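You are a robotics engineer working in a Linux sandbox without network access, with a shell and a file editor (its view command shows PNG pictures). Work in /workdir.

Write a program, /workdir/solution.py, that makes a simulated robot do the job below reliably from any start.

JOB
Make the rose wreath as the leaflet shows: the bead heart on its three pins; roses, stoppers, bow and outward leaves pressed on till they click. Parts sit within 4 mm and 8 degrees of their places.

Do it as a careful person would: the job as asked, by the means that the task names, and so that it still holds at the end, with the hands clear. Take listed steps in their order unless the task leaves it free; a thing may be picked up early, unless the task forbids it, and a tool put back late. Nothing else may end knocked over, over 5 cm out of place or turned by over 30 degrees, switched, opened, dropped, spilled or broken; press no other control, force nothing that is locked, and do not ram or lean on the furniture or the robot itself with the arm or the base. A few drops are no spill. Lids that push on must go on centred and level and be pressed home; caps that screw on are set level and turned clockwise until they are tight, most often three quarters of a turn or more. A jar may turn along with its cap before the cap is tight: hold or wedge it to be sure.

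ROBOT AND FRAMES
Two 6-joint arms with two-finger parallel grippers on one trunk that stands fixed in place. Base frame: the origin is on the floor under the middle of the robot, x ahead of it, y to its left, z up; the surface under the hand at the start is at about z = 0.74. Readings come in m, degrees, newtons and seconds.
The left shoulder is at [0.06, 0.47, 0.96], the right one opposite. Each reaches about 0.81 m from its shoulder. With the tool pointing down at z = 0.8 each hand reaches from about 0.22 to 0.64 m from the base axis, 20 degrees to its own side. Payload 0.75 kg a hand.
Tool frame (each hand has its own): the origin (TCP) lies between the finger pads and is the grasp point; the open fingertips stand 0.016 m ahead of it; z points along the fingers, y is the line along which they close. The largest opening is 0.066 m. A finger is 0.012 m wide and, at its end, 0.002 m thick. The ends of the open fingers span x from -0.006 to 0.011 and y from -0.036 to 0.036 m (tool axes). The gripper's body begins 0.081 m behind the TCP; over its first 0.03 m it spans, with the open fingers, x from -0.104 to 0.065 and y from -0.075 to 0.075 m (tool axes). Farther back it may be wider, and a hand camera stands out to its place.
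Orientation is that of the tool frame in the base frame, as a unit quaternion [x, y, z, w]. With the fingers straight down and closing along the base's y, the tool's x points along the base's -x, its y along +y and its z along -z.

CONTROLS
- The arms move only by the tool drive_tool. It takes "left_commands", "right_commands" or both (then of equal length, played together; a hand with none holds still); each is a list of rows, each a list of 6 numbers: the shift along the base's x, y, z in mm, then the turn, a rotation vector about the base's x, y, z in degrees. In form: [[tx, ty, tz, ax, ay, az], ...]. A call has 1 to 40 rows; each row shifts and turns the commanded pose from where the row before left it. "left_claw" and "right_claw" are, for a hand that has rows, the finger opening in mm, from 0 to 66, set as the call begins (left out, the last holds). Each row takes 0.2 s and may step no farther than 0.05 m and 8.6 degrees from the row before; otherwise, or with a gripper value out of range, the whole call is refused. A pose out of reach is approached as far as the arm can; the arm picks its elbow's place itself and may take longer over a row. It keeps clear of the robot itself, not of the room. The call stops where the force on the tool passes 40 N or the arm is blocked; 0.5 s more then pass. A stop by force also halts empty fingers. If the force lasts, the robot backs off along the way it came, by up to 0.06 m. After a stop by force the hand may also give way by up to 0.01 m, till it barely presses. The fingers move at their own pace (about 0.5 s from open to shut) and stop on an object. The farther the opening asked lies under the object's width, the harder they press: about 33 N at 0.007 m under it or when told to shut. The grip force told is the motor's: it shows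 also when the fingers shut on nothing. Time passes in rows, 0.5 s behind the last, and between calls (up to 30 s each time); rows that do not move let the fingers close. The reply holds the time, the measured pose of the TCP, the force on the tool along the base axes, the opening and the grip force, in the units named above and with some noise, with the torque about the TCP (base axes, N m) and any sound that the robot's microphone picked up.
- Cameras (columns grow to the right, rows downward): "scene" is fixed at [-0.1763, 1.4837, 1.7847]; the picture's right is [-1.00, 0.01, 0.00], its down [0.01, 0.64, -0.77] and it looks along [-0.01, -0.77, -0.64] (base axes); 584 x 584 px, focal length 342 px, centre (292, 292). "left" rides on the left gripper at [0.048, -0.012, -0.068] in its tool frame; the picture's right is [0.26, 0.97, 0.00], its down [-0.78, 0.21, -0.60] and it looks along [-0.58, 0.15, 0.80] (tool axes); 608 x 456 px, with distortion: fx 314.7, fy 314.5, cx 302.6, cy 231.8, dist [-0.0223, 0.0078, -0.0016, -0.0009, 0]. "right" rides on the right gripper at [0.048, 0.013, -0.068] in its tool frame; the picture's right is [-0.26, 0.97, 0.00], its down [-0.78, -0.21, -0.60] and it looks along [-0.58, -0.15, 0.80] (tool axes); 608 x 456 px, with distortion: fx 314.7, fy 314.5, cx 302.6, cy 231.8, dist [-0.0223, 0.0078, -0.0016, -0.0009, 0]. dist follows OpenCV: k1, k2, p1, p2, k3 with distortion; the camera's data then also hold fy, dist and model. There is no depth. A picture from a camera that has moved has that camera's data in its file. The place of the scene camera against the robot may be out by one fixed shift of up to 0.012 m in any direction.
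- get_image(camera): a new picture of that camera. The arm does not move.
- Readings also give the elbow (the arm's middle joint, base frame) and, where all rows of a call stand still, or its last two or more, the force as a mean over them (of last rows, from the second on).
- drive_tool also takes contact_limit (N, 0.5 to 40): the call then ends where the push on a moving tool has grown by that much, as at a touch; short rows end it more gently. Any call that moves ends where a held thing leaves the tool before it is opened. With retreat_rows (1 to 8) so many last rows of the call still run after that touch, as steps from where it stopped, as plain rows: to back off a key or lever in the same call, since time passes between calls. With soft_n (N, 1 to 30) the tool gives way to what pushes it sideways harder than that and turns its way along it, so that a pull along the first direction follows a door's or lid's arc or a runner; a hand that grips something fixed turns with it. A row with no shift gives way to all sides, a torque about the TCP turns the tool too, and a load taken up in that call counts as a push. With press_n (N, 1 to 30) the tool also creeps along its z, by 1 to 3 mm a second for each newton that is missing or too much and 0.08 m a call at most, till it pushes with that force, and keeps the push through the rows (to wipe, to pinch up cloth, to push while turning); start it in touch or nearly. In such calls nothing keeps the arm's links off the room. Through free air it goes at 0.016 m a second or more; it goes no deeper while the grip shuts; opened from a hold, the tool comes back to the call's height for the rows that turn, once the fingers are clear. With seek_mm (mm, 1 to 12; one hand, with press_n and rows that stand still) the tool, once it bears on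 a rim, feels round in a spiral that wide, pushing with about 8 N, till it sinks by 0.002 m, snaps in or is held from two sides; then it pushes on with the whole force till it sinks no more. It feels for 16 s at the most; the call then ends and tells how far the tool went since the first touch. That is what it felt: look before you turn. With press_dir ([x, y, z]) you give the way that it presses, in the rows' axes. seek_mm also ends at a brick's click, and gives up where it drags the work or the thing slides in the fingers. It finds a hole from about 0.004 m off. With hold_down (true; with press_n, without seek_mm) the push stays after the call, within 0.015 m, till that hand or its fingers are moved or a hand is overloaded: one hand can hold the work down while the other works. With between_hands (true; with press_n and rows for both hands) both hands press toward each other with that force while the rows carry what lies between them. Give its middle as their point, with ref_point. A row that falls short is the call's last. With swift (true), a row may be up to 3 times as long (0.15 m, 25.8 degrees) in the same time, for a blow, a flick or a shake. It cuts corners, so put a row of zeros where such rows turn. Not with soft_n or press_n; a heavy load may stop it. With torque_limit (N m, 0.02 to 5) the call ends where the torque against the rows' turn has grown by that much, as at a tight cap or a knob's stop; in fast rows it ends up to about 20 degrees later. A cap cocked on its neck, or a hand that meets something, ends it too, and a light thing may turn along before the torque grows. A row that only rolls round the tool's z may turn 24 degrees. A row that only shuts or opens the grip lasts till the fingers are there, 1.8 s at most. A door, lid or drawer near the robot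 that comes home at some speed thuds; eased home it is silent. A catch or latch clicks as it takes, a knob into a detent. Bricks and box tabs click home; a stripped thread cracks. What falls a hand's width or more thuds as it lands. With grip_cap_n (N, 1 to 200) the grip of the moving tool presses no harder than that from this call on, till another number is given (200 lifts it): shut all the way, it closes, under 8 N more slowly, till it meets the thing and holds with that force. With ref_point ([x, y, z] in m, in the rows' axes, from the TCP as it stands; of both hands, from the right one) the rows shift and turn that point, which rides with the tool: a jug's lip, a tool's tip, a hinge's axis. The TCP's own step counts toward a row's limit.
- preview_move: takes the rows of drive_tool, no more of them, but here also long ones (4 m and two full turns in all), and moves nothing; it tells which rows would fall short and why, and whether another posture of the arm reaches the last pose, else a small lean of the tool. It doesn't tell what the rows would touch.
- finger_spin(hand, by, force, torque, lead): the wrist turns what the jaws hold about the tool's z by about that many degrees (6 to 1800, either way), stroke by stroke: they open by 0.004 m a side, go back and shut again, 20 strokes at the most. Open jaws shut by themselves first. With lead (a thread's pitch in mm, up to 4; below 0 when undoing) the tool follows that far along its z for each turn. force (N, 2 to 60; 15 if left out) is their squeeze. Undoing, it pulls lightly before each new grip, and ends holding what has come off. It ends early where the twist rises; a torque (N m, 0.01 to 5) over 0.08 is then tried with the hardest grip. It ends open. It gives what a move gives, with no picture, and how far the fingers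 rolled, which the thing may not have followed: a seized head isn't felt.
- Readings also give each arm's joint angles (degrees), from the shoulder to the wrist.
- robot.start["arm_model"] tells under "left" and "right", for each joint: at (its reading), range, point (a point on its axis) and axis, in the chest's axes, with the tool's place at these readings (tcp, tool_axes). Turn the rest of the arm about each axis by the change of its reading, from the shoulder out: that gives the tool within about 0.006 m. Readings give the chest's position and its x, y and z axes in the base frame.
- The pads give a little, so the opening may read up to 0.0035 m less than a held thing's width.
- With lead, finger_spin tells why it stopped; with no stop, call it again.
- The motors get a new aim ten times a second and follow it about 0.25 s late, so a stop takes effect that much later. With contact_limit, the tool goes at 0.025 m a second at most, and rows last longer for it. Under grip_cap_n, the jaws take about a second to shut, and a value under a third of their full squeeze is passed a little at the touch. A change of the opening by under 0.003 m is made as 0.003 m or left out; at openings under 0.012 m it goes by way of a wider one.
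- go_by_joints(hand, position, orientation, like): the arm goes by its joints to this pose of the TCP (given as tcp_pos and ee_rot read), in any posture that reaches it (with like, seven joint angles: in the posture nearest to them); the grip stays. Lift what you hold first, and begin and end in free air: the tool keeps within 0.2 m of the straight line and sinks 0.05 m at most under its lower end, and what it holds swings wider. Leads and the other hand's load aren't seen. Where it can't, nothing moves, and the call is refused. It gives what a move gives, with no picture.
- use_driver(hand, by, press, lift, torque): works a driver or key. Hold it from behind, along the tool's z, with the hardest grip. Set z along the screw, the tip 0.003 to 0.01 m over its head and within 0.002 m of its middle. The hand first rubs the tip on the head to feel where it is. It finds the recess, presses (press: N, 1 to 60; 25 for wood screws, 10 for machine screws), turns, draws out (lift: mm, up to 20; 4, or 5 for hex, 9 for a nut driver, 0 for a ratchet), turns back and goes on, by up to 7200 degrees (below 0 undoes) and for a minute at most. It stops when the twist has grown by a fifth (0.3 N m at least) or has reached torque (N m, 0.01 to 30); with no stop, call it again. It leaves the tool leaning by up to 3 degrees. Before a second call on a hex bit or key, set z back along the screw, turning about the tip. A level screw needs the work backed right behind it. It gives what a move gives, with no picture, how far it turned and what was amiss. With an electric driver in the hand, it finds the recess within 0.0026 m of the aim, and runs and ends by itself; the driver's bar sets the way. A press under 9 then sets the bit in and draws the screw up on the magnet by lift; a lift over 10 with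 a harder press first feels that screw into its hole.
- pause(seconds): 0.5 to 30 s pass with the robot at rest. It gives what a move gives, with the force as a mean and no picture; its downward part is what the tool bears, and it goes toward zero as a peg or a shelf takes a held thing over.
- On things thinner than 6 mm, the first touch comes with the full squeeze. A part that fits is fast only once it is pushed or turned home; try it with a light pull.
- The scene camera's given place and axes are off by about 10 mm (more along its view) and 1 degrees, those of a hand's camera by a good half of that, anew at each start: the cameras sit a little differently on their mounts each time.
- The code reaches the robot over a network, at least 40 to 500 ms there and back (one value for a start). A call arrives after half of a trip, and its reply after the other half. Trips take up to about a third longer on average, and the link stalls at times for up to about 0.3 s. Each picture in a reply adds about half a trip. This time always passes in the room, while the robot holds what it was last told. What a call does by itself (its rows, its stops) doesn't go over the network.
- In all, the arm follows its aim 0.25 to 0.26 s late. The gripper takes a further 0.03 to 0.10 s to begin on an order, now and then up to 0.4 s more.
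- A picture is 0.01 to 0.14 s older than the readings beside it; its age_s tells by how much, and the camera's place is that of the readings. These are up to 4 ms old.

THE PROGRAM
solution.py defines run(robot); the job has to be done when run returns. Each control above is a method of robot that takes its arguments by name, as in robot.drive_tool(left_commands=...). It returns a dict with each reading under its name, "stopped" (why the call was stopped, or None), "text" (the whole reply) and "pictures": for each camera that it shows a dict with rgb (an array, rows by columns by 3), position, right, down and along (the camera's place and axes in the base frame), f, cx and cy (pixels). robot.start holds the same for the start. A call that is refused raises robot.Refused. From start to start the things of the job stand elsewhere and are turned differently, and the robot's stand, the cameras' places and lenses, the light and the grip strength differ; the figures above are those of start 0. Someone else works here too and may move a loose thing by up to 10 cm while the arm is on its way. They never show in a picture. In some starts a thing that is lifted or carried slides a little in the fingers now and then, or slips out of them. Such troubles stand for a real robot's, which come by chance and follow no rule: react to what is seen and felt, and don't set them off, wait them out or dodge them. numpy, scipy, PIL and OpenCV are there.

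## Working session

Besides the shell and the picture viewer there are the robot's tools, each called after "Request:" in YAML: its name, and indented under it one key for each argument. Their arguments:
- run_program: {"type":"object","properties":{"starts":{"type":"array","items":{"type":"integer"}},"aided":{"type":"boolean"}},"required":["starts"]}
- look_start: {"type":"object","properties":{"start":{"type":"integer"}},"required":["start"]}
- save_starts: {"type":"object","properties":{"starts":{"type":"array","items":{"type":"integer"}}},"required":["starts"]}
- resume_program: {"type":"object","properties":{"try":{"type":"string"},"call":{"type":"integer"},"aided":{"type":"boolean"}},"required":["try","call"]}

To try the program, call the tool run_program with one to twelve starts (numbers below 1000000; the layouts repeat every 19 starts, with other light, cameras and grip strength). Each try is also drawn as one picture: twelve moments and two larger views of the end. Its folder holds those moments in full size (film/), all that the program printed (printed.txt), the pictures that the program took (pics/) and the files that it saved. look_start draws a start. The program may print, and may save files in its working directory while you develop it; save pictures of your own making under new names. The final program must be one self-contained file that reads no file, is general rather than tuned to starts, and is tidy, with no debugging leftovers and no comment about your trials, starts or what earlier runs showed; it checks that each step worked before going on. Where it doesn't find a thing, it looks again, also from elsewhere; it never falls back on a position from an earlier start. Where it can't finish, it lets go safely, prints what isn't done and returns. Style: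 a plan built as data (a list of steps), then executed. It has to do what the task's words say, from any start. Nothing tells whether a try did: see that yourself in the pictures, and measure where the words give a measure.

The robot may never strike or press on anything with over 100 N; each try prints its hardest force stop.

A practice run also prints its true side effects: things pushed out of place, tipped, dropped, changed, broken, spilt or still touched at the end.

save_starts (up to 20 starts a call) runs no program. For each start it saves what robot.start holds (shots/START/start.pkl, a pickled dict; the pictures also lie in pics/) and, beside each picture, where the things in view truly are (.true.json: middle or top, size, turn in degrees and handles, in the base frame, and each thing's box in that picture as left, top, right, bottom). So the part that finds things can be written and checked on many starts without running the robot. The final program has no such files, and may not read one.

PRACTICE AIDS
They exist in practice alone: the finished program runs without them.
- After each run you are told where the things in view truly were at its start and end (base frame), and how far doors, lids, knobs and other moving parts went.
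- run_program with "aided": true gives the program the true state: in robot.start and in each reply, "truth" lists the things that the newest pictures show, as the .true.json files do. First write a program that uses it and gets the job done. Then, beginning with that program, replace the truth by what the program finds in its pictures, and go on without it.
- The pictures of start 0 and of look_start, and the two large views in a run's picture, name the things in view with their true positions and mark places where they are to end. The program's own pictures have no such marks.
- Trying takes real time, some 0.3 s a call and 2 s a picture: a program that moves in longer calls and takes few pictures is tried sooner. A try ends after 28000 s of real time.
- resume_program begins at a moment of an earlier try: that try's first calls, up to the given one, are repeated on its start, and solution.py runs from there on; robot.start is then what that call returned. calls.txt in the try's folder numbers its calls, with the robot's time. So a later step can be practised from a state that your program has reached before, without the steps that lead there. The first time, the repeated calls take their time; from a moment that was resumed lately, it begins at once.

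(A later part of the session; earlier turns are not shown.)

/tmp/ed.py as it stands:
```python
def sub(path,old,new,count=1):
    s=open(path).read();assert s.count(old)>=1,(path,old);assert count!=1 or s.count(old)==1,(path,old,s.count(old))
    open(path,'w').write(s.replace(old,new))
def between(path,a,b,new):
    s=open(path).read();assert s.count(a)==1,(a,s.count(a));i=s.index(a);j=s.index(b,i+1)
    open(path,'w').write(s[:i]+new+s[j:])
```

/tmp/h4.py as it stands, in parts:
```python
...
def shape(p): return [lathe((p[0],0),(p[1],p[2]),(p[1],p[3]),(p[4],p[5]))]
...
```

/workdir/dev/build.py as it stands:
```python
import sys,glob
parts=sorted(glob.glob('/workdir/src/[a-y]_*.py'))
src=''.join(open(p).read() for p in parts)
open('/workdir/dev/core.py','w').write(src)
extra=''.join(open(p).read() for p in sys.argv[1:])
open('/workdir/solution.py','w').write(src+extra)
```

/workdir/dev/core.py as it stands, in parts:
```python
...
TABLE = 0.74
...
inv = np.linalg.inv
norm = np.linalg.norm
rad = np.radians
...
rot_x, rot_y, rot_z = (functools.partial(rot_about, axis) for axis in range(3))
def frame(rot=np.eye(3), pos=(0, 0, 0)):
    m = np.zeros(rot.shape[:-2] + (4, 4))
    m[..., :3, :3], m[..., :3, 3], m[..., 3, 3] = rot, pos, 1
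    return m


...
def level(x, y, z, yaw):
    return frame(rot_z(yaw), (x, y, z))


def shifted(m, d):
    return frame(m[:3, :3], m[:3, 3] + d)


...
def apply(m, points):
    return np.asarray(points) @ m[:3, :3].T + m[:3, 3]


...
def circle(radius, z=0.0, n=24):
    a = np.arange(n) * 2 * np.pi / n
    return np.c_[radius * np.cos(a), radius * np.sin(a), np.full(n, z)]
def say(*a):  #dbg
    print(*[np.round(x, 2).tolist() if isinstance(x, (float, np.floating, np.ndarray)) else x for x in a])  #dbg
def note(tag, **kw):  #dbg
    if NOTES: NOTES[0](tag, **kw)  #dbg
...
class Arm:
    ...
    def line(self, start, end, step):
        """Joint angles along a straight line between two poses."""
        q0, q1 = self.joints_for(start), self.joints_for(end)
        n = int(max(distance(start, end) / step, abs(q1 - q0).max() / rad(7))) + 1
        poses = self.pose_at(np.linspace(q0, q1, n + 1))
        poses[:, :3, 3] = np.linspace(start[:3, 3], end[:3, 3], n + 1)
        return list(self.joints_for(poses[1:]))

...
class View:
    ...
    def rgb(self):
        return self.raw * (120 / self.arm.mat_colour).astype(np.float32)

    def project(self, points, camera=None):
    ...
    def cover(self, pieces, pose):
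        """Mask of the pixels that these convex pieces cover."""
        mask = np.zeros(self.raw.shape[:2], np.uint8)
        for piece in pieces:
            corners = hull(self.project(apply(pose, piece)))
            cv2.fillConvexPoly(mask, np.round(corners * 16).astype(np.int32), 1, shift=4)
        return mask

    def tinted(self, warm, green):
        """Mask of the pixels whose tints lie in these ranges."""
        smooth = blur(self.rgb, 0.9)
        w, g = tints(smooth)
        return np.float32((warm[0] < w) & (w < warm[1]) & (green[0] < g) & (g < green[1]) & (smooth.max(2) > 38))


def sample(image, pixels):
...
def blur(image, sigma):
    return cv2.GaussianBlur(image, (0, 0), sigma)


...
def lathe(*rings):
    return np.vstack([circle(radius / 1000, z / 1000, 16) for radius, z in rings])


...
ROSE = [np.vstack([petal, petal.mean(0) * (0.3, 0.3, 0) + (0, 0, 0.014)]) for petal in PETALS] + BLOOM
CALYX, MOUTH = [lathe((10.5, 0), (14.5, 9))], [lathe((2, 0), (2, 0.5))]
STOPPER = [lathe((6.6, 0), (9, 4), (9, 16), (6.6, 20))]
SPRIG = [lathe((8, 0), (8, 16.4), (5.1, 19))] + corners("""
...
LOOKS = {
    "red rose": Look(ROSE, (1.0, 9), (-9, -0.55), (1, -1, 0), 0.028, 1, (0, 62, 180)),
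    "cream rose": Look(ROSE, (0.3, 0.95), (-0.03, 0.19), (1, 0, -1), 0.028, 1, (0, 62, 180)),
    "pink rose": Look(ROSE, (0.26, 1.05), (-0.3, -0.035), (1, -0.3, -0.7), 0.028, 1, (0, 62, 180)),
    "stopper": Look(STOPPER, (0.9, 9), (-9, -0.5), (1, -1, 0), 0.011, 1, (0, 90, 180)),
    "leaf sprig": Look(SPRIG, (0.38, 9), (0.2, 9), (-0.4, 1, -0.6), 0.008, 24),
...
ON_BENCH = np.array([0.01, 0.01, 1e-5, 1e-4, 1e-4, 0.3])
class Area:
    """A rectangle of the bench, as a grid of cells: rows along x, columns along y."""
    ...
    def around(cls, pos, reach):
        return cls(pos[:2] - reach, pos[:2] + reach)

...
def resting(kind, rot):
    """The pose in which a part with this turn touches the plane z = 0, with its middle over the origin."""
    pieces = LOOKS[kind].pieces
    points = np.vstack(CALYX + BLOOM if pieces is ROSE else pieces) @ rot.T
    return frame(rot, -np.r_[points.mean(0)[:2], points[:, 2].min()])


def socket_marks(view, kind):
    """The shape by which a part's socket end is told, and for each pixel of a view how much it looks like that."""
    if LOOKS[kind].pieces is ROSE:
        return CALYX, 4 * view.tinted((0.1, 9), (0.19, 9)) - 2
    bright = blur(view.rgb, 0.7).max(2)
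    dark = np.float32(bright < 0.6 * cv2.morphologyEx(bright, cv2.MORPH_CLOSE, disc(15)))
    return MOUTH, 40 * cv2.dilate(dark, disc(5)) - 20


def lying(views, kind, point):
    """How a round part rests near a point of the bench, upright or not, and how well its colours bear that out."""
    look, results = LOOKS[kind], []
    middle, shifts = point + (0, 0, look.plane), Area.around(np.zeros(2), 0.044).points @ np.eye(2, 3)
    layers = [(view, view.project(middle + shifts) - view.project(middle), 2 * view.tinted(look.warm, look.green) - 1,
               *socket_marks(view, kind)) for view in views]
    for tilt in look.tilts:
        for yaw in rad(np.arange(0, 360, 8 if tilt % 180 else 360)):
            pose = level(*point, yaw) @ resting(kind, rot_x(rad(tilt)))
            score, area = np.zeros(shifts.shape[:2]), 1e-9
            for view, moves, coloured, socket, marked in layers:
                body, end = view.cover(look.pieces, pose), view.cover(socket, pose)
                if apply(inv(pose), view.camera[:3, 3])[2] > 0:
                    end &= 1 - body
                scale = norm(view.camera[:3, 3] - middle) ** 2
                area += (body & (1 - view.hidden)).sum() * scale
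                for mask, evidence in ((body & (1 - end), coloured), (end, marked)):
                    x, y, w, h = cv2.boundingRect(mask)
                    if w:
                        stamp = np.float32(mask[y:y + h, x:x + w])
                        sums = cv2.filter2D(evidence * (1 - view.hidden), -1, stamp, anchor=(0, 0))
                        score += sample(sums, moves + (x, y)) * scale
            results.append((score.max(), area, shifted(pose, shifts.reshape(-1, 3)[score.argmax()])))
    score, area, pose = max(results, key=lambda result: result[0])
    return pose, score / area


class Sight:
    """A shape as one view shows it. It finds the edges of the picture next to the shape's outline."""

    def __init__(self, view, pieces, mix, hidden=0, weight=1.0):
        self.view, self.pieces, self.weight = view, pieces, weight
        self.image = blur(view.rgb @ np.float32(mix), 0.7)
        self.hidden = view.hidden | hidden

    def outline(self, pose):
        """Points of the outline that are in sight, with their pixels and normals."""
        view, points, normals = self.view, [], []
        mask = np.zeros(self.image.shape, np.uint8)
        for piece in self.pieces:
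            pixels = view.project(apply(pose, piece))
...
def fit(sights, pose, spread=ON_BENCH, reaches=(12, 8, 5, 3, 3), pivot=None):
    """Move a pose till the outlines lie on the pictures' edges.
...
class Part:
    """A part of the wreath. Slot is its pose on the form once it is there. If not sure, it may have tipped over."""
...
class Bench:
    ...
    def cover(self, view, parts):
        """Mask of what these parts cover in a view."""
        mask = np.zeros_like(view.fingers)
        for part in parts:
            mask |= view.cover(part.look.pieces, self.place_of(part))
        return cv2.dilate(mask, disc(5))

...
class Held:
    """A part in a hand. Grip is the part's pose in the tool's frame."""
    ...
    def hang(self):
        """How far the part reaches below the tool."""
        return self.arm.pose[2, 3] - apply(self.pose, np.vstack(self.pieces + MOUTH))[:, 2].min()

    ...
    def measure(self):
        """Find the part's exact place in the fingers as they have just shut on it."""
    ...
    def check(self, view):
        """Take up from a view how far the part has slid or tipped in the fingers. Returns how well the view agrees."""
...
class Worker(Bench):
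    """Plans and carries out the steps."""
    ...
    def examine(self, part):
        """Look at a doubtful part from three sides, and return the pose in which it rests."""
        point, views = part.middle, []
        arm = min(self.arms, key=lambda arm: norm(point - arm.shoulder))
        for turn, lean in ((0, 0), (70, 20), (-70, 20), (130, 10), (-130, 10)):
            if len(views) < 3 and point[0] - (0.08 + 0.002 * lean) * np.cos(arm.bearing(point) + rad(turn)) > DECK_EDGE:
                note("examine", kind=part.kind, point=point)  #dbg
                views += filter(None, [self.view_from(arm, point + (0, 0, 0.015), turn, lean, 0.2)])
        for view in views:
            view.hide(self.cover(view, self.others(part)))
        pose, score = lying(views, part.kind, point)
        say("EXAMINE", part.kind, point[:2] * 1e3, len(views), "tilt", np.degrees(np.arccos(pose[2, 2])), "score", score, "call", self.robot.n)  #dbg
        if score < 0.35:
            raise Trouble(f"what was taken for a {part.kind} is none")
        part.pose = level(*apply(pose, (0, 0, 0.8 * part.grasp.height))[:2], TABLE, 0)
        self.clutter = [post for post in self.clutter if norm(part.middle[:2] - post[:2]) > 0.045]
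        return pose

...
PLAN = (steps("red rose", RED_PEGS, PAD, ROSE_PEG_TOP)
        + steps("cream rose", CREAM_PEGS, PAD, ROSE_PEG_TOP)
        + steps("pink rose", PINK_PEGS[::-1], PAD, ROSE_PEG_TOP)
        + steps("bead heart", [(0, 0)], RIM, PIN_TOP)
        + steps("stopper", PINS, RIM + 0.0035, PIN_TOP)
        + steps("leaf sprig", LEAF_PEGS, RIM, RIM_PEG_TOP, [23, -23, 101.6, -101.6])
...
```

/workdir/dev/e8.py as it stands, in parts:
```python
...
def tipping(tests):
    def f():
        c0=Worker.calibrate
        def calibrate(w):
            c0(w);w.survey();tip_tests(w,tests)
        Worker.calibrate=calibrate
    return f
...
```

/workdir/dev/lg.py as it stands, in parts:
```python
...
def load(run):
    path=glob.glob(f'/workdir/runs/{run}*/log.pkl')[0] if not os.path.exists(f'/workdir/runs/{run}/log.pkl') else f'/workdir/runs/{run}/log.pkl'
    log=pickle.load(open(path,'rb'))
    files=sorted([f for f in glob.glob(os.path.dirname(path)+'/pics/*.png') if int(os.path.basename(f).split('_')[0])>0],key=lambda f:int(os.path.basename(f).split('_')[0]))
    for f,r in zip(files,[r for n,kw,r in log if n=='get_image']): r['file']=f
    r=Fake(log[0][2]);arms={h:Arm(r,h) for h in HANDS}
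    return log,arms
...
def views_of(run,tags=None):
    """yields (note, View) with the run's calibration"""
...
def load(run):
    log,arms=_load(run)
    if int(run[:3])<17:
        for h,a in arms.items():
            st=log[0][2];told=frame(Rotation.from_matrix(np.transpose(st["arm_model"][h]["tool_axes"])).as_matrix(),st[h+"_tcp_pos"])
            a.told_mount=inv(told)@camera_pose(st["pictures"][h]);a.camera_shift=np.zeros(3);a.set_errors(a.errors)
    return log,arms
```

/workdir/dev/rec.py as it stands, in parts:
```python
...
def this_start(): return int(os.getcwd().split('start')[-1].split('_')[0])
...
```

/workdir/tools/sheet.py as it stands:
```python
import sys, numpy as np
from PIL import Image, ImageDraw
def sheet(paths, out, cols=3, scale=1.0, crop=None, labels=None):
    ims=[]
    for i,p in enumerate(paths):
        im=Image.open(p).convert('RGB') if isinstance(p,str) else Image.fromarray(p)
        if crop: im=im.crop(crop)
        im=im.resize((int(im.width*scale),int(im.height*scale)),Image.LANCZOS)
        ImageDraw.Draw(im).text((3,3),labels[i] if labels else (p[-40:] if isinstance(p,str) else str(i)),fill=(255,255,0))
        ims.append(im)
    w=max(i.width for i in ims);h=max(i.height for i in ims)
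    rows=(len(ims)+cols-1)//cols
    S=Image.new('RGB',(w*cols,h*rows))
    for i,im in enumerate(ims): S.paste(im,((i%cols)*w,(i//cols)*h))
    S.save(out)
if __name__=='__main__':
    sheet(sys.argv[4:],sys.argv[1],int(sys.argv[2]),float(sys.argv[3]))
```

```bash
cd /workdir; cat > /tmp/h5.py <<'E'
import sys; sys.path.insert(0,'/workdir/dev')
from lg import *
G=pickle.load(open('/tmp/stop.pkl','rb'));U=pickle.load(open('/tmp/stop2.pkl','rb'))
ims=[];labels=[]
for name,shape,Ln in(('new',[lathe((7,0),(8.7,2.9),(8.7,14.5),(6.6,18.7))],0.0187),):
  for k,((run,vs),u) in enumerate(zip(G,U)):
    S=[Sight(v,shape,(1,-1,0)) for v in vs];line=[]
    for r in sorted(u[:2],key=lambda r:r[3]+r[2]):
        f=fit(S,r[4],np.array([0.003,0.003,0.0005,1e-4,1e-4,0.1]),(5,3,3),frame(pos=r[4][:3,3]));cues=[]
        for v in vs:
            eye=apply(inv(f.pose),v.camera[:3,3]);facing=-eye[2]/norm(eye)
            if facing>0.15:
                red=blur(v.rgb[...,0],0.5);c=sample(red,v.project(apply(f.pose,np.vstack([circle(0.001,n=6)])))).min();ring=np.median(sample(red,v.project(apply(f.pose,circle(0.0055,n=12)))))
                cues.append('%.2f@%.2f'%(c/ring,facing))
        line.append('%d/%d q%.3f %s'%(r[2],r[3],f.quality,' '.join(cues)))
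    print(k,run[9:],' | '.join(line))
E
time python3 /tmp/h5.py
```

```text
0 24 90/-141 q0.913  | 90/38 q0.937 0.76@0.32 0.70@0.35
1 24 90/-138 q0.906  | 90/40 q0.932 0.72@0.35 0.70@0.35
2 24 90/-136 q0.899  | 90/43 q0.925 0.65@0.34 0.71@0.34
3 24 90/-148 q0.922  | 90/31 q0.945 0.91@0.27 0.58@0.41
4 24 90/-74 q0.940 0.95@0.31 | 90/105 q0.955 1.20@0.24 0.39@0.61
5 24 90/-59 q0.930 0.98@0.45 | 90/120 q0.947 1.14@0.17 0.38@0.66
6 24 90/-55 q0.926 0.96@0.48 | 90/124 q0.949 0.33@0.66
7 24 90/-63 q0.922 1.02@0.40 | 90/116 q0.941 1.16@0.20 0.38@0.64
8 24 90/-60 q0.922 0.95@0.44 | 90/119 q0.937 1.16@0.17 0.38@0.66
9 24 90/-61 q0.918 0.94@0.42 | 90/119 q0.937 1.02@0.17 0.24@0.66
10 24 90/-50 q0.894 1.04@0.53 | 90/129 q0.921 0.21@0.67
11 24 90/-61 q0.932 0.98@0.42 | 90/118 q0.950 1.23@0.18 0.35@0.66
12 24 90/-48 q0.922 1.10@0.51 | 90/131 q0.947 0.39@0.65
13 41 90/-91 q0.890 1.01@0.16 | 90/88 q0.919 1.15@0.27
14 41 90/-113 q0.893 1.02@0.17 | 90/66 q0.931 0.31@0.34
15 41 90/-93 q0.891 1.05@0.24 | 90/86 q0.923 1.24@0.26
16 41 90/-178 q0.943 1.01@0.17 1.00@0.63 | 90/1 q0.956 0.87@0.32
17 41 90/-178 q0.939 1.02@0.19 1.05@0.62 | 90/1 q0.953 0.90@0.32
18 41 0/3 q0.852  | 180/3 q0.948 0.06@0.91 0.11@0.72 0.06@0.82
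19 41 90/-71 q0.941 0.42@0.46 | 90/108 q0.921 1.23@0.32
20 41 90/-72 q0.936 0.49@0.46 | 90/107 q0.921 1.01@0.35
21 41 90/-11 q0.910 1.07@0.26 | 90/168 q0.939 0.76@0.19 0.17@0.58
22 41 0/-2 q0.940  | 180/-2 q0.956 0.96@0.92 1.01@0.71 1.04@0.81
23 41 90/-90 q0.881 0.99@0.15 | 90/89 q0.910 0.77@0.29
24 41 90/-23 q0.926  | 90/156 q0.950 0.48@0.34 0.56@0.40
25 41 90/-82 q0.928  | 90/97 q0.951 0.88@0.29 0.88@0.41
26 41 90/-150 q0.925 0.17@0.65 0.65@0.32 | 90/29 q0.886 
27 41 90/-91 q0.939 0.98@0.17 | 90/88 q0.959 0.95@0.27 0.75@0.49
28 41 90/-149 q0.928 0.18@0.65 0.58@0.32 | 90/30 q0.893 
29 41 90/-82 q0.929  | 90/97 q0.952 0.87@0.29 0.92@0.40
30 41 90/-82 q0.938  | 90/97 q0.959 0.88@0.34 0.82@0.44
31 41 90/-179 q0.935 0.78@0.16 0.16@0.62 | 90/0 q0.909 1.02@0.31
32 41 0/1 q0.938  | 180/1 q0.956 0.98@0.92 1.06@0.71 1.04@0.81
33 44 90/-67 q0.885 0.98@0.45 | 90/112 q0.902 1.04@0.16 0.72@0.16
34 44 90/-68 q0.867 1.04@0.44 | 90/111 q0.882 0.87@0.16 0.83@0.16
35 44 90/-61 q0.898  | 90/118 q0.926 0.78@0.37 0.94@0.25
36 44 90/-152 q0.955 0.21@0.64 | 90/27 q0.933 1.06@0.54
37 44 90/-179 q0.932 0.23@0.59 | 90/0 q0.910 1.05@0.34
38 44 90/-28 q0.913  | 90/151 q0.893 1.05@0.29 0.93@0.41
39 44 90/-145 q0.859 1.04@0.64 | 90/34 q0.908 0.56@0.58
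40 44 90/-3 q0.909 1.00@0.28 | 90/176 q0.930 0.80@0.17 0.22@0.57
41 44 0/3 q0.929  | 180/3 q0.940 1.03@0.92 1.01@0.71 1.05@0.72
42 44 0/5 q0.923  | 180/5 q0.936 0.96@0.91 1.04@0.71 1.03@0.72
43 44 90/-73 q0.938  | 90/106 q0.928 1.17@0.46 1.07@0.54
44 44 90/-82 q0.894  | 90/97 q0.929 0.85@0.30 0.64@0.48
45 44 90/-79 q0.897  | 90/100 q0.929 0.94@0.34 0.67@0.46
46 44 90/-101 q0.938 0.50@0.33 | 90/78 q0.931 1.10@0.25 1.10@0.62
real	0m1.844s
user	0m1.754s
sys	0m0.148s
```

```bash
cd /workdir; python3 - <<'E'
exec(open('/tmp/ed.py').read())
f='src/f_find.py'
between(f,'def socket_marks(','class Sight:','''def lying(views, kind, point):
    """How a round part rests near a point of the bench, upright or not, and how well its colours bear that out."""
    look, results = LOOKS[kind], []
    middle, shifts = point + (0, 0, look.plane), Area.around(np.zeros(2), 0.044).points @ np.eye(2, 3)
    layers = [(view, view.project(middle + shifts) - view.project(middle), 2 * view.tinted(look.warm, look.green) - 1,
               4 * view.tinted(*CALYX_TINTS) - 2) for view in views]
    for tilt in look.tilts:
        for yaw in rad(np.arange(0, 360, 8 if tilt % 180 else 360)):
            pose = level(*point, yaw) @ resting(kind, rot_x(rad(tilt)))
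            score, area = np.zeros(shifts.shape[:2]), 1e-9
            for view, moves, coloured, green in layers:
                body, calyx = view.cover(look.pieces, pose), view.cover(CALYX if look.pieces is ROSE else [], pose)
                if apply(inv(pose), view.camera[:3, 3])[2] > 0:
                    calyx &= 1 - body
                scale = norm(view.camera[:3, 3] - middle) ** 2
                area += (body & (1 - view.hidden)).sum() * scale
                for mask, evidence in ((body & (1 - calyx), coloured), (calyx, green)):
                    x, y, w, h = cv2.boundingRect(mask)
                    if w:
                        stamp = np.float32(mask[y:y + h, x:x + w])
                        sums = cv2.filter2D(evidence * (1 - view.hidden), -1, stamp, anchor=(0, 0))
                        score += sample(sums, moves + (x, y)) * scale
            results.append((score.max(), area, shifted(pose, shifts.reshape(-1, 3)[score.argmax()])))
    score, area, pose = max(results, key=lambda result: result[0])
    return pose, score / area


def lying_stopper(views, point):
    """How a stopper rests at a point: its outline tells the axis, and the dark mouth which end is which."""
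    sights, results = [Sight(view, STOPPER, LOOKS["stopper"].mix) for view in views], []
    for tilt, yaw in [(0, 0), (180, 0)] + [(90, yaw) for yaw in range(0, 360, 30)]:
        pivot = level(*point[:2], TABLE, rad(yaw))
        pose, score, _ = fit(sights, pivot @ resting("stopper", rot_x(rad(tilt))), ON_BENCH, (8, 5, 3, 3), pivot)
        for view in views:
            eye, red = apply(inv(pose), view.camera[:3, 3]), blur(view.rgb[..., 0], 0.5) + 1
            mouth, rim = (sample(red, view.project(apply(pose, circle(radius, n=12)))) for radius in (0.001, 0.0055))
            score += 0.3 * max(-eye[2] / norm(eye) - 0.25, 0) * (0.8 - mouth.min() / np.median(rim))
        results.append((score, pose))
    return max(results, key=lambda result: result[0])[1]


''')
sub('src/e_shapes.py','''CALYX, MOUTH = [lathe((10.5, 0), (14.5, 9))], [lathe((2, 0), (2, 0.5))]
STOPPER = [lathe((6.6, 0), (9, 4), (9, 16), (6.6, 20))]''','''CALYX, CALYX_TINTS = [lathe((10.5, 0), (14.5, 9))], ((0.1, 9), (0.19, 9))
STOPPER = [lathe((7, 0), (8.7, 2.9), (8.7, 14.5), (6.6, 18.7))]''')
f='src/j_job.py'
sub(f,'np.vstack(self.pieces + MOUTH))','np.vstack([*self.pieces, (0, 0, 0)]))')
sub(f,'''        part.pose = level(*apply(pose, (0, 0, 0.8 * part.grasp.height))[:2], TABLE, 0)
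''','''        if part.kind == "stopper":
            pose = lying_stopper(views, apply(pose, (0, 0, 0.0095)))
            say("   stopper", np.degrees(np.arccos(pose[2, 2])), np.degrees(np.arctan2(pose[1, 0], pose[0, 0])))  #dbg
        part.pose = level(*apply(pose, (0, 0, 0.8 * part.grasp.height))[:2], TABLE, 0)
''')
E
grep -n "MOUTH\|socket_marks" src/*.py; python3 dev/build.py dev/rec.py dev/e8.py
cat > /tmp/h6.py <<'E'
import sys; sys.path.insert(0,'/workdir/dev')
from lg import *
import core
core.say=lambda *a,**k:None
G=pickle.load(open('/tmp/stop.pkl','rb'));o=[]
for k,(run,vs) in enumerate(G):
    if k%2 and k not in(41,39,33,43): continue
    pose,score=lying(vs,'stopper',vs[0].note['point']);pose=lying_stopper(vs,apply(pose,(0,0,0.0095)))
    o.append('%d:%d/%d(%.2f)'%(k,round(np.degrees(np.arccos(pose[2,2]))),np.degrees(np.arctan2(pose[1,0],pose[0,0])),score))
print(' '.join(o))
class A:
    def read(s,n): return s.v.opening if n=='grip_width' else 30
    @property
    def pose(s): return s.v.tool
    @property
    def mount(s): return s.v.arm.mount
T=[]
for run in['020_start43','020_start52','020_start46','020_start49','020_start50','020_start54','020_start38','020_start40']:
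    V,arms,form=views_of(run,('hover','shut','carried'));V=[v for v in V if v.note['kind']=='stopper']
    T+=[V[i:i+4] for i in range(len(V)-3) if [v.note['tag'] for v in V[i:i+4]]==['hover','shut','carried','carried']]
for shape in([lathe((6.6, 0), (9, 4), (9, 16), (6.6, 20))],STOPPER,[lathe((7.3, 0), (8.9, 2.5), (8.9, 15), (6.6, 19))]):
    core.LOOKS['stopper']=core.LOOKS['stopper']._replace(pieces=shape);rows=[]
    for hv,s,c1,c2 in T:
        r=fit([Sight(hv,shape,(1,-1,0))],s.note['pose'])
        arm=A();arm.v=s;h=core.Held(arm,core.Part('stopper',s.note['pose']),s);g0=h.grip;h.measure();row=[r.quality,*(inv(g0)@h.grip)[:3,3]*1e3]
        for v in(c1,c2):
            arm.v=v;q=h.check(v);row+=[q,(inv(h.first_grip)@h.grip)[2,3]*1e3]
        rows.append(row+[norm((inv(c2.note['grip'])@h.grip)[:2,3])*1e3])
    print(len(rows),np.median(rows,0).round(2),np.std(rows,0).round(2))
E
time python3 /tmp/h6.py
```

```text
0:90/38(0.67) 2:90/40(0.67) 4:90/103(0.67) 6:90/124(0.71) 8:90/118(0.69) 10:90/127(0.73) 12:90/130(0.69) 14:90/64(0.69) 16:90/0(0.71) 18:180/-2(0.62) 20:90/-68(0.70) 22:0/0(0.68) 24:90/156(0.70) 26:90/-151(0.70) 28:90/-150(0.70) 30:90/-85(0.71) 32:0/0(0.68) 33:90/112(0.70) 34:90/102(0.70) 36:90/-151(0.57) 38:90/-28(0.66) 39:90/30(0.69) 40:90/176(0.65) 41:0/3(0.63) 42:0/3(0.63) 43:90/-68(0.52) 44:90/94(0.68) 46:90/-99(0.66)
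24 [ 0.88  0.19  0.11 -0.06  0.78 -0.06  0.87 -0.26  0.09] [0.03 0.66 0.95 0.09 0.15 0.75 0.08 0.47 0.37]
24 [ 0.93  0.49 -0.    0.15  0.77  0.01  0.87  0.1   0.33] [0.01 0.78 0.95 0.04 0.15 0.58 0.07 0.53 0.35]
24 [ 0.93  0.73 -0.    0.03  0.8   0.04  0.87 -0.15  0.63] [0.02 0.94 1.   0.08 0.15 0.66 0.07 0.39 0.22]
real	1m15.996s
user	1m11.871s
sys	0m1.248s
```

```bash
cd /workdir; python3 - <<'E'
s=open('dev/e8.py').read().split('FORCED=')[0]
s+='''def masked_leaves():
    PLAN[:]=PLAN[15:]
    h0=holds;rng=np.random.default_rng(this_start())
    def h(kind):
        ways,costs=h0(kind)
        if kind=='leaf sprig': costs=costs+8*(apply(ways,(0.0475,0,-0.0678))[:,0]>-0.062)
        return ways,costs
    globals()['holds']=h;globals()['RELAY_COST']=25
    p0=Worker.present
    def present(w,held):
        d=rng.uniform(-8,8);say('   perturb',d);held.first_grip=held.grip=held.rolled=held.first_grip@level(0,0,0,rad(d));p0(w,held)
    Worker.present=present
def only_stoppers(tests):
    def f():
        tipping(tests)();PLAN[:]=PLAN[12:15]
    return f
FORCED={43:masked_leaves,52:masked_leaves,54:masked_leaves,41:only_stoppers([('stopper',90,0),('stopper',90,0.02)]),44:only_stoppers([('stopper',90,0),('stopper',110,0.02)])}
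'''
open('dev/e8.py','w').write(s)
E
python3 dev/build.py dev/rec.py dev/e8.py
```

```text
(no output)
```

Request:
run_program:
  starts: [43,52,54,41,44]

```text
start 43: the program ran to its end; ended at 948 s after 493 calls; force stops 0; side effects: none; picture: runs/021_start43/film.png
truly, at the start (base frame, m): pegged heart form middle [0.392, 0.07, 0.762], turned -90.0 degrees; leaf sprig middle [0.243, 0.331, 0.75], turned -92.0 degrees; leaf sprig middle [0.253, 0.176, 0.75], turned -113.0 degrees; eyelet bead heart middle [0.354, 0.424, 0.747], turned -87.0 degrees; cream silk rose middle [0.349, -0.191, 0.76], turned -107.0 degrees; cream silk rose middle [0.256, -0.156, 0.76], turned -40.0 degrees; cream silk rose middle [0.355, -0.398, 0.76], turned -125.0 degrees; pink silk rose middle [0.465, -0.151, 0.76], turned 86.0 degrees; red silk rose middle [0.254, -0.337, 0.76], turned 104.0 degrees; red silk rose middle [0.439, -0.271, 0.76], turned -30.0 degrees; pink silk rose middle [0.596, -0.338, 0.76], turned -10.0 degrees; pink silk rose middle [0.548, -0.228, 0.76], turned -4.0 degrees; pink silk rose middle [0.351, -0.285, 0.76], turned -38.0 degrees; pink silk rose middle [0.462, -0.37, 0.76], turned -171.0 degrees; red stopper middle [0.553, 0.431, 0.75], turned 150.0 degrees; red stopper middle [0.429, 0.39, 0.75], turned -66.0 degrees
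truly, at the end (base frame, m): pegged heart form middle [0.392, 0.07, 0.762], turned -90.0 degrees; leaf sprig middle [0.243, 0.331, 0.75], turned -92.0 degrees; leaf sprig middle [0.253, 0.176, 0.75], turned -113.0 degrees; leaf sprig middle [0.561, 0.541, 0.75], turned -53.0 degrees; leaf sprig middle [0.562, 0.356, 0.75], turned 14.0 degrees; eyelet bead heart middle [0.354, 0.424, 0.747], turned -87.0 degrees; cream silk rose middle [0.349, -0.191, 0.76], turned -107.0 degrees; cream silk rose middle [0.256, -0.156, 0.76], turned -40.0 degrees; cream silk rose middle [0.355, -0.398, 0.76], turned -125.0 degrees; pink silk rose middle [0.255, -0.239, 0.76], turned 43.0 degrees; pink silk rose middle [0.465, -0.151, 0.76], turned 86.0 degrees; red silk rose middle [0.254, -0.337, 0.76], turned 104.0 degrees; red silk rose middle [0.439, -0.271, 0.76], turned -30.0 degrees; pink silk rose middle [0.596, -0.338, 0.76], turned -10.0 degrees; pink silk rose middle [0.548, -0.228, 0.76], turned -4.0 degrees; pink silk rose middle [0.351, -0.285, 0.76], turned -38.0 degrees

start 52: the program ran to its end; ended at 899 s after 490 calls; force stops 0; side effects: none; picture: runs/021_start52/film.png
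truly, at the start (base frame, m): pegged heart form middle [0.392, 0.07, 0.762], turned -90.0 degrees; leaf sprig middle [0.292, 0.295, 0.75], turned -80.0 degrees; leaf sprig middle [0.264, 0.139, 0.75], turned -94.0 degrees; leaf sprig middle [0.58, 0.514, 0.75], turned 7.0 degrees; leaf sprig middle [0.562, 0.417, 0.75], turned -132.0 degrees; eyelet bead heart middle [0.352, 0.434, 0.747], turned -90.0 degrees; cream silk rose middle [0.362, -0.23, 0.76], turned -85.0 degrees; cream silk rose middle [0.289, -0.153, 0.76], turned 123.0 degrees; cream silk rose middle [0.502, -0.291, 0.76], turned 39.0 degrees; pink silk rose middle [0.264, -0.232, 0.76], turned 66.0 degrees; pink silk rose middle [0.427, -0.151, 0.76], turned -32.0 degrees; red silk rose middle [0.271, -0.351, 0.76], turned -165.0 degrees; red silk rose middle [0.361, -0.305, 0.76], turned 53.0 degrees; pink silk rose middle [0.609, -0.299, 0.76], turned 84.0 degrees; pink silk rose middle [0.521, -0.197, 0.76], turned -166.0 degrees; pink silk rose middle [0.603, -0.209, 0.76], turned 106.0 degrees
truly, at the end (base frame, m): pegged heart form middle [0.392, 0.07, 0.762], turned -90.0 degrees; leaf sprig middle [0.292, 0.295, 0.75], turned -80.0 degrees; leaf sprig middle [0.264, 0.139, 0.75], turned -94.0 degrees; leaf sprig middle [0.58, 0.514, 0.75], turned 7.0 degrees; leaf sprig middle [0.562, 0.417, 0.75], turned -132.0 degrees; eyelet bead heart middle [0.352, 0.434, 0.747], turned -90.0 degrees; cream silk rose middle [0.362, -0.23, 0.76], turned -85.0 degrees; cream silk rose middle [0.289, -0.153, 0.76], turned 123.0 degrees; cream silk rose middle [0.502, -0.291, 0.76], turned 39.0 degrees; pink silk rose middle [0.264, -0.232, 0.76], turned 66.0 degrees; pink silk rose middle [0.427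, -0.151, 0.76], turned -32.0 degrees; red silk rose middle [0.271, -0.351, 0.76], turned -165.0 degrees; red silk rose middle [0.361, -0.305, 0.76], turned 53.0 degrees; pink silk rose middle [0.609, -0.299, 0.76], turned 84.0 degrees; pink silk rose middle [0.521, -0.197, 0.76], turned -166.0 degrees; pink silk rose middle [0.603, -0.209, 0.76], turned 106.0 degrees

start 54: the program ran to its end; ended at 984 s after 487 calls; force stops 0; side effects: none; picture: runs/021_start54/film.png
truly, at the start (base frame, m): pegged heart form middle [0.342, 0.02, 0.762], turned -90.0 degrees; leaf sprig middle [0.303, 0.352, 0.75], turned -108.0 degrees; leaf sprig middle [0.229, 0.18, 0.75], turned -100.0 degrees; leaf sprig middle [0.499, 0.449, 0.75], turned -95.0 degrees; leaf sprig middle [0.5, 0.3, 0.75], turned -81.0 degrees; eyelet bead heart middle [0.307, 0.376, 0.747], turned -88.0 degrees; cream silk rose middle [0.308, -0.293, 0.76], turned -77.0 degrees; cream silk rose middle [0.309, -0.215, 0.76], turned -31.0 degrees; cream silk rose middle [0.439, -0.384, 0.76], turned 86.0 degrees; pink silk rose middle [0.224, -0.249, 0.76], turned 46.0 degrees; pink silk rose middle [0.425, -0.198, 0.76], turned -15.0 degrees; red silk rose middle [0.225, -0.371, 0.76], turned -10.0 degrees; red silk rose middle [0.341, -0.43, 0.76], turned -154.0 degrees; pink silk rose middle [0.588, -0.248, 0.76], turned -48.0 degrees; pink silk rose middle [0.556, -0.363, 0.76], turned 135.0 degrees; pink silk rose middle [0.397, -0.272, 0.76], turned -52.0 degrees
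truly, at the end (base frame, m): pegged heart form middle [0.342, 0.02, 0.762], turned -90.0 degrees; leaf sprig middle [0.303, 0.352, 0.75], turned -108.0 degrees; leaf sprig middle [0.229, 0.18, 0.75], turned -100.0 degrees; leaf sprig middle [0.499, 0.449, 0.75], turned -95.0 degrees; eyelet bead heart middle [0.307, 0.376, 0.747], turned -88.0 degrees; cream silk rose middle [0.308, -0.293, 0.76], turned -77.0 degrees; cream silk rose middle [0.309, -0.215, 0.76], turned -31.0 degrees; cream silk rose middle [0.439, -0.384, 0.76], turned 86.0 degrees; pink silk rose middle [0.224, -0.249, 0.76], turned 46.0 degrees; pink silk rose middle [0.425, -0.198, 0.76], turned -15.0 degrees; red silk rose middle [0.225, -0.371, 0.76], turned -10.0 degrees; red silk rose middle [0.341, -0.43, 0.76], turned -154.0 degrees; pink silk rose middle [0.588, -0.248, 0.76], turned -48.0 degrees; pink silk rose middle [0.556, -0.363, 0.76], turned 135.0 degrees; pink silk rose middle [0.397, -0.272, 0.76], turned -52.0 degrees; pink silk rose middle [0.501, -0.248, 0.76], turned -18.0 degrees

start 41: the program ran to its end; ended at 727 s after 369 calls; force stops 0; side effects: none; picture: runs/021_start41/film.png
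truly, at the start (base frame, m): pegged heart form middle [0.392, 0.07, 0.762], turned -90.0 degrees; leaf sprig middle [0.352, 0.399, 0.75], turned -108.0 degrees; leaf sprig middle [0.305, 0.189, 0.75], turned -101.0 degrees; leaf sprig middle [0.636, 0.54, 0.75], turned 14.0 degrees; leaf sprig middle [0.573, 0.425, 0.75], turned -90.0 degrees; eyelet bead heart middle [0.37, 0.408, 0.747], turned -90.0 degrees; cream silk rose middle [0.429, -0.146, 0.76], turned -80.0 degrees; cream silk rose middle [0.25, -0.233, 0.76], turned 95.0 degrees; cream silk rose middle [0.529, -0.189, 0.76], turned 88.0 degrees; pink silk rose middle [0.597, -0.284, 0.76], turned 150.0 degrees; pink silk rose middle [0.633, -0.183, 0.76], turned -17.0 degrees; red silk rose middle [0.288, -0.315, 0.76], turned 160.0 degrees; red silk rose middle [0.372, -0.38, 0.76], turned -81.0 degrees; pink silk rose middle [0.339, -0.167, 0.76], turned -118.0 degrees; pink silk rose middle [0.258, -0.145, 0.76], turned -2.0 degrees; pink silk rose middle [0.44, -0.228, 0.76], turned 159.0 degrees
truly, at the end (base frame, m): pegged heart form middle [0.393, 0.069, 0.762], turned -90.0 degrees; leaf sprig middle [0.352, 0.399, 0.75], turned -108.0 degrees; leaf sprig middle [0.305, 0.189, 0.75], turned -101.0 degrees; leaf sprig middle [0.636, 0.54, 0.75], turned 14.0 degrees; leaf sprig middle [0.573, 0.425, 0.75], turned -90.0 degrees; eyelet bead heart middle [0.37, 0.408, 0.747], turned -90.0 degrees; cream silk rose middle [0.429, -0.146, 0.76], turned -80.0 degrees; cream silk rose middle [0.25, -0.233, 0.76], turned 95.0 degrees; cream silk rose middle [0.529, -0.189, 0.76], turned 88.0 degrees; pink silk rose middle [0.597, -0.284, 0.76], turned 150.0 degrees; pink silk rose middle [0.633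, -0.183, 0.76], turned -17.0 degrees; red silk rose middle [0.288, -0.315, 0.76], turned 160.0 degrees; red silk rose middle [0.372, -0.38, 0.76], turned -81.0 degrees; pink silk rose middle [0.339, -0.167, 0.76], turned -118.0 degrees; pink silk rose middle [0.258, -0.145, 0.76], turned -2.0 degrees; pink silk rose middle [0.44, -0.228, 0.76], turned 159.0 degrees

start 44: the program ran to its end; ended at 768 s after 373 calls; force stops 0; side effects: none; picture: runs/021_start44/film.png
truly, at the start (base frame, m): pegged heart form middle [0.392, 0.07, 0.762], turned -90.0 degrees; leaf sprig middle [0.251, 0.328, 0.75], turned -87.0 degrees; leaf sprig middle [0.294, 0.219, 0.75], turned -63.0 degrees; leaf sprig middle [0.548, 0.531, 0.75], turned -16.0 degrees; leaf sprig middle [0.598, 0.251, 0.75], turned 164.0 degrees; eyelet bead heart middle [0.37, 0.408, 0.747], turned -90.0 degrees; cream silk rose middle [0.345, -0.26, 0.76], turned 1.0 degrees; cream silk rose middle [0.482, -0.231, 0.76], turned 5.0 degrees; cream silk rose middle [0.565, -0.254, 0.76], turned -30.0 degrees; pink silk rose middle [0.268, -0.235, 0.76], turned 45.0 degrees; pink silk rose middle [0.399, -0.35, 0.76], turned 106.0 degrees; red silk rose middle [0.307, -0.324, 0.76], turned 176.0 degrees; red silk rose middle [0.594, -0.166, 0.76], turned 5.0 degrees; pink silk rose middle [0.308, -0.152, 0.76], turned -91.0 degrees; pink silk rose middle [0.646, -0.324, 0.76], turned 62.0 degrees; pink silk rose middle [0.397, -0.172, 0.76], turned -59.0 degrees
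truly, at the end (base frame, m): pegged heart form middle [0.392, 0.072, 0.762], turned -90.0 degrees; leaf sprig middle [0.251, 0.328, 0.75], turned -87.0 degrees; leaf sprig middle [0.289, 0.212, 0.75], turned -52.0 degrees; leaf sprig middle [0.548, 0.531, 0.75], turned -16.0 degrees; leaf sprig middle [0.598, 0.251, 0.75], turned 164.0 degrees; eyelet bead heart middle [0.37, 0.408, 0.747], turned -90.0 degrees; cream silk rose middle [0.345, -0.26, 0.76], turned 1.0 degrees; cream silk rose middle [0.482, -0.231, 0.76], turned 5.0 degrees; cream silk rose middle [0.565, -0.254, 0.76], turned -30.0 degrees; pink silk rose middle [0.268, -0.235, 0.76], turned 45.0 degrees; pink silk rose middle [0.399, -0.35, 0.76], turned 106.0 degrees; red silk rose middle [0.307, -0.324, 0.76], turned 176.0 degrees; red silk rose middle [0.594, -0.166, 0.76], turned 5.0 degrees; pink silk rose middle [0.308, -0.152, 0.76], turned -91.0 degrees; pink silk rose middle [0.646, -0.324, 0.76], turned 62.0 degrees; pink silk rose middle [0.397, -0.172, 0.76], turned -59.0 degrees
```

```bash
cd /workdir; sed -n 5,24p runs/021_start43/out.txt | cut -c1-220; for s in 41 44; do echo == $s; grep -v "^     \|^   held\|^   form\|^   at\|^   insp\|^   shut" runs/021_start$s/out.txt | cut -c1-170 | tail -n +5; done
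```

```text
survey {'red rose': [[246, -338], [436, -274]], 'cream rose': [[252, -158], [346, -400], [344, -194]], 'pink rose': [[590, -340], [250, -238], [458, -152], [542, -230], [454, -374], [346, -286]], 'bead heart': [[338, 421
leaf sprig: operands could not be broadcast together with shapes (4,3) (3,4) 
Traceback (most recent call last):
  File "solution.py", line 1863, in do
    self.attempt(step)
    ~~~~~~~~~~~~^^^^^^
  File "solution.py", line 1831, in attempt
    move = self.choose(step, [part for part in loose if part.sure])
  File "solution.py", line 1433, in choose
    pick, tools = self.efforts(arm, kind, [part.pose], grasp.opening, obstacles, 36)
                  ~~~~~~~~~~~~^^^^^^^^^^^^^^^^^^^^^^^^^^^^^^^^^^^^^^^^^^^^^^^^^^^^^^
  File "solution.py", line 1421, in efforts
    ways, costs = holds(kind)
                  ~~~~~^^^^^^
  File "solution.py", line 1997, in h
    if kind=='leaf sprig': costs=costs+8*(apply(ways,(0.0475,0,-0.0678))[:,0]>-0.062)
                                          ~~~~~^^^^^^^^^^^^^^^^^^^^^^^^^
  File "solution.py", line 74, in apply
    return np.asarray(points) @ m[:3, :3].T + m[:3, 3]
           ~~~~~~~~~~~~~~~~~~~~~~~~~~~~~~~~~^~~~~~~~~~
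== 41
TEST stopper 90 0 9.14
  at [0.43, -1.14, 2.41] [-0.25, -0.23, 0.2] q [-30.14, 46.14, 99.78, -25.23, 84.74, 161.65] lean 36.0 54.0
  truth [] 
TEST stopper 90 0.02 3.23
  at [-0.63, 0.2, 2.27] [-0.08, 0.08, -0.14] q [-37.41, 49.57, 91.04, -32.63, 93.51, 155.43] lean 30.0 60.0
  truth [] 
survey {'red rose': [[296, -314], [380, -376]], 'cream rose': [[534, -182], [256, -228], [436, -142]], 'pink rose': [[446, -222], [518, -292], [266, -142], [640, -176], [
stopper [123.0, 0.0] left from [236.0, 198.0] cost 0.38 lean 8.0 via None call 149
stopper: the stopper is no longer where it was
TROUBLE the stopper is no longer where it was call 152 [(None, '', 0.0325, [0.24, 0.198, 0.82])]
   strays stopper [(np.float32(0.258), [236.0, 196.0]), (np.float32(0.201), [548.0, -606.0]), (np.float32(0.164), [330.0, -524.0]), (np.float32(0.163), [388.0, -572.0]), 
survey {'red rose': [[296, -312], [380, -376]], 'cream rose': [[256, -228], [534, -182], [434, -142]], 'pink rose': [[518, -292], [264, -140], [446, -224], [604, -278], [
stopper [123.0, 0.0] left from [254.0, 258.0] cost 0.41 lean 8.0 via None call 183
stopper: the stopper is no longer where it was
TROUBLE the stopper is no longer where it was call 186 [(None, '', 0.0325, [0.257, 0.258, 0.821])]
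   strays stopper [(np.float32(0.274), [236.0, 198.0]), (np.float32(0.263), [254.0, 258.0]), (np.float32(0.2), [548.0, -606.0]), (np.float32(0.164), [388.0, -568.0]), (np
survey {'red rose': [[296, -314], [380, -376]], 'cream rose': [[534, -182], [256, -228], [436, -142]], 'pink rose': [[518, -294], [264, -140], [640, -176], [602, -280], [
stopper [123.0, 0.0] left from [654.0, 338.0] cost 6.39 lean 16.0 via None call 216
EXAMINE stopper [252.0, 258.0] 3 tilt 90.0 score 0.74 call 251
   stopper 90.0 90.06
   righting 3.46 [np.float64(54.0), np.float64(36.0)] [[266.0, 257.0], [345.0, 235.0]]
EXAMINE stopper [342.54, 239.99] 3 tilt 0.0 score 0.71 call 273
   stopper 0.0 -1.12
stopper [-46.0, 85.0] left from [341.29, 240.73] cost 0.06 lean 8.0 via None call 273
EXAMINE stopper [236.0, 196.0] 3 tilt 90.0 score 0.75 call 307
   stopper 90.0 90.16
   righting 3.02 [np.float64(54.0), np.float64(36.0)] [[248.0, 196.0], [351.0, 244.0]]
EXAMINE stopper [343.3, 243.4] 3 tilt 180.0 score 0.72 call 329
   stopper 0.0 0.14
stopper [-46.0, -85.0] left from [342.06, 243.51] cost 0.06 lean 8.0 via None call 329
The wreath is finished.
END cpu 73.626969533 wall 644.3303971290588 calls 369
== 44
TEST stopper 90 0 7.03
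  at [0.85, -1.72, 3.17] [-0.32, -0.26, -0.17] q [-33.06, 42.92, 101.93, -21.0, 80.13, 163.46] lean 42.0 48.0
  truth [] 
TEST stopper 110 0.02 7.78
  at [3.11, -2.68, 3.41] [-0.51, -0.78, 0.14] q [-28.58, 44.83, 104.74, -46.76, 80.84, 156.35] lean 48.0 62.0
  truth [] 
survey {'red rose': [[300, -332], [588, -176]], 'cream rose': [[476, -238], [340, -266], [560, -262]], 'pink rose': [[492, -360], [638, -332], [262, -238], [390, -358], [
stopper [123.0, 0.0] left from [254.0, 240.0] cost 0.54 lean 8.0 via None call 148
stopper: the stopper is no longer where it was
TROUBLE the stopper is no longer where it was call 151 [(None, '', 0.033, [0.258, 0.24, 0.818])]
   strays stopper [(np.float32(0.264), [256.0, 240.0]), (np.float32(0.195), [528.0, -616.0]), (np.float32(0.165), [310.0, -532.0]), (np.float32(0.165), [364.0, -584.0]), 
survey {'red rose': [[590, -174], [300, -332]], 'cream rose': [[478, -238], [336, -266], [560, -262]], 'pink rose': [[262, -236], [638, -332], [390, -356], [492, -362], [
stopper [123.0, 0.0] left from [254.0, 180.0] cost 0.58 lean 8.0 via None call 182
stopper: the stopper is no longer where it was
TROUBLE the stopper is no longer where it was call 185 [(None, '', 0.033, [0.257, 0.184, 0.82])]
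   strays stopper [(np.float32(0.281), [252.0, 180.0]), (np.float32(0.259), [256.0, 240.0]), (np.float32(0.181), [528.0, -616.0]), (np.float32(0.164), [310.0, -534.0]), (
survey {'red rose': [[590, -174], [300, -332]], 'cream rose': [[476, -238], [558, -262], [342, -264]], 'pink rose': [[492, -360], [638, -332], [262, -238], [390, -358], [
stopper [123.0, 0.0] left from [624.0, 44.0] cost 7.31 lean 37.0 via None call 214
EXAMINE stopper [254.0, 242.0] 3 tilt 90.0 score 0.73 call 251
   stopper 90.0 90.84
   righting 4.03 [np.float64(48.0), np.float64(42.0)] [[266.0, 240.0], [350.0, 250.0]]
EXAMINE stopper [344.36, 245.05] 3 tilt 180.0 score 0.66 call 274
   stopper 0.0 -1.92
stopper [-46.0, 85.0] left from [342.37, 244.18] cost 0.05 lean 8.0 via None call 274
EXAMINE stopper [252.0, 180.0] 3 tilt 90.0 score 0.66 call 310
   stopper 90.0 123.22
   righting 5.39 [np.float64(54.0), np.float64(36.0)] [[263.0, 185.0], [349.0, 239.0]]
EXAMINE stopper [344.16, 241.15] 3 tilt 180.0 score 0.67 call 332
   stopper 0.0 0.11
stopper [-46.0, -85.0] left from [343.71, 242.16] cost 0.05 lean 8.0 via None call 332
The wreath is finished.
END cpu 69.698515105 wall 673.645759344101 calls 373
```

```bash
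cd /workdir; sed -i 's/apply(ways,(0.0475,0,-0.0678))\[:,0\]/(ways@[0.0475,0,-0.0678,1])[:,0]/' dev/e8.py; python3 dev/build.py dev/rec.py dev/e8.py
```

```text
(no output)
```

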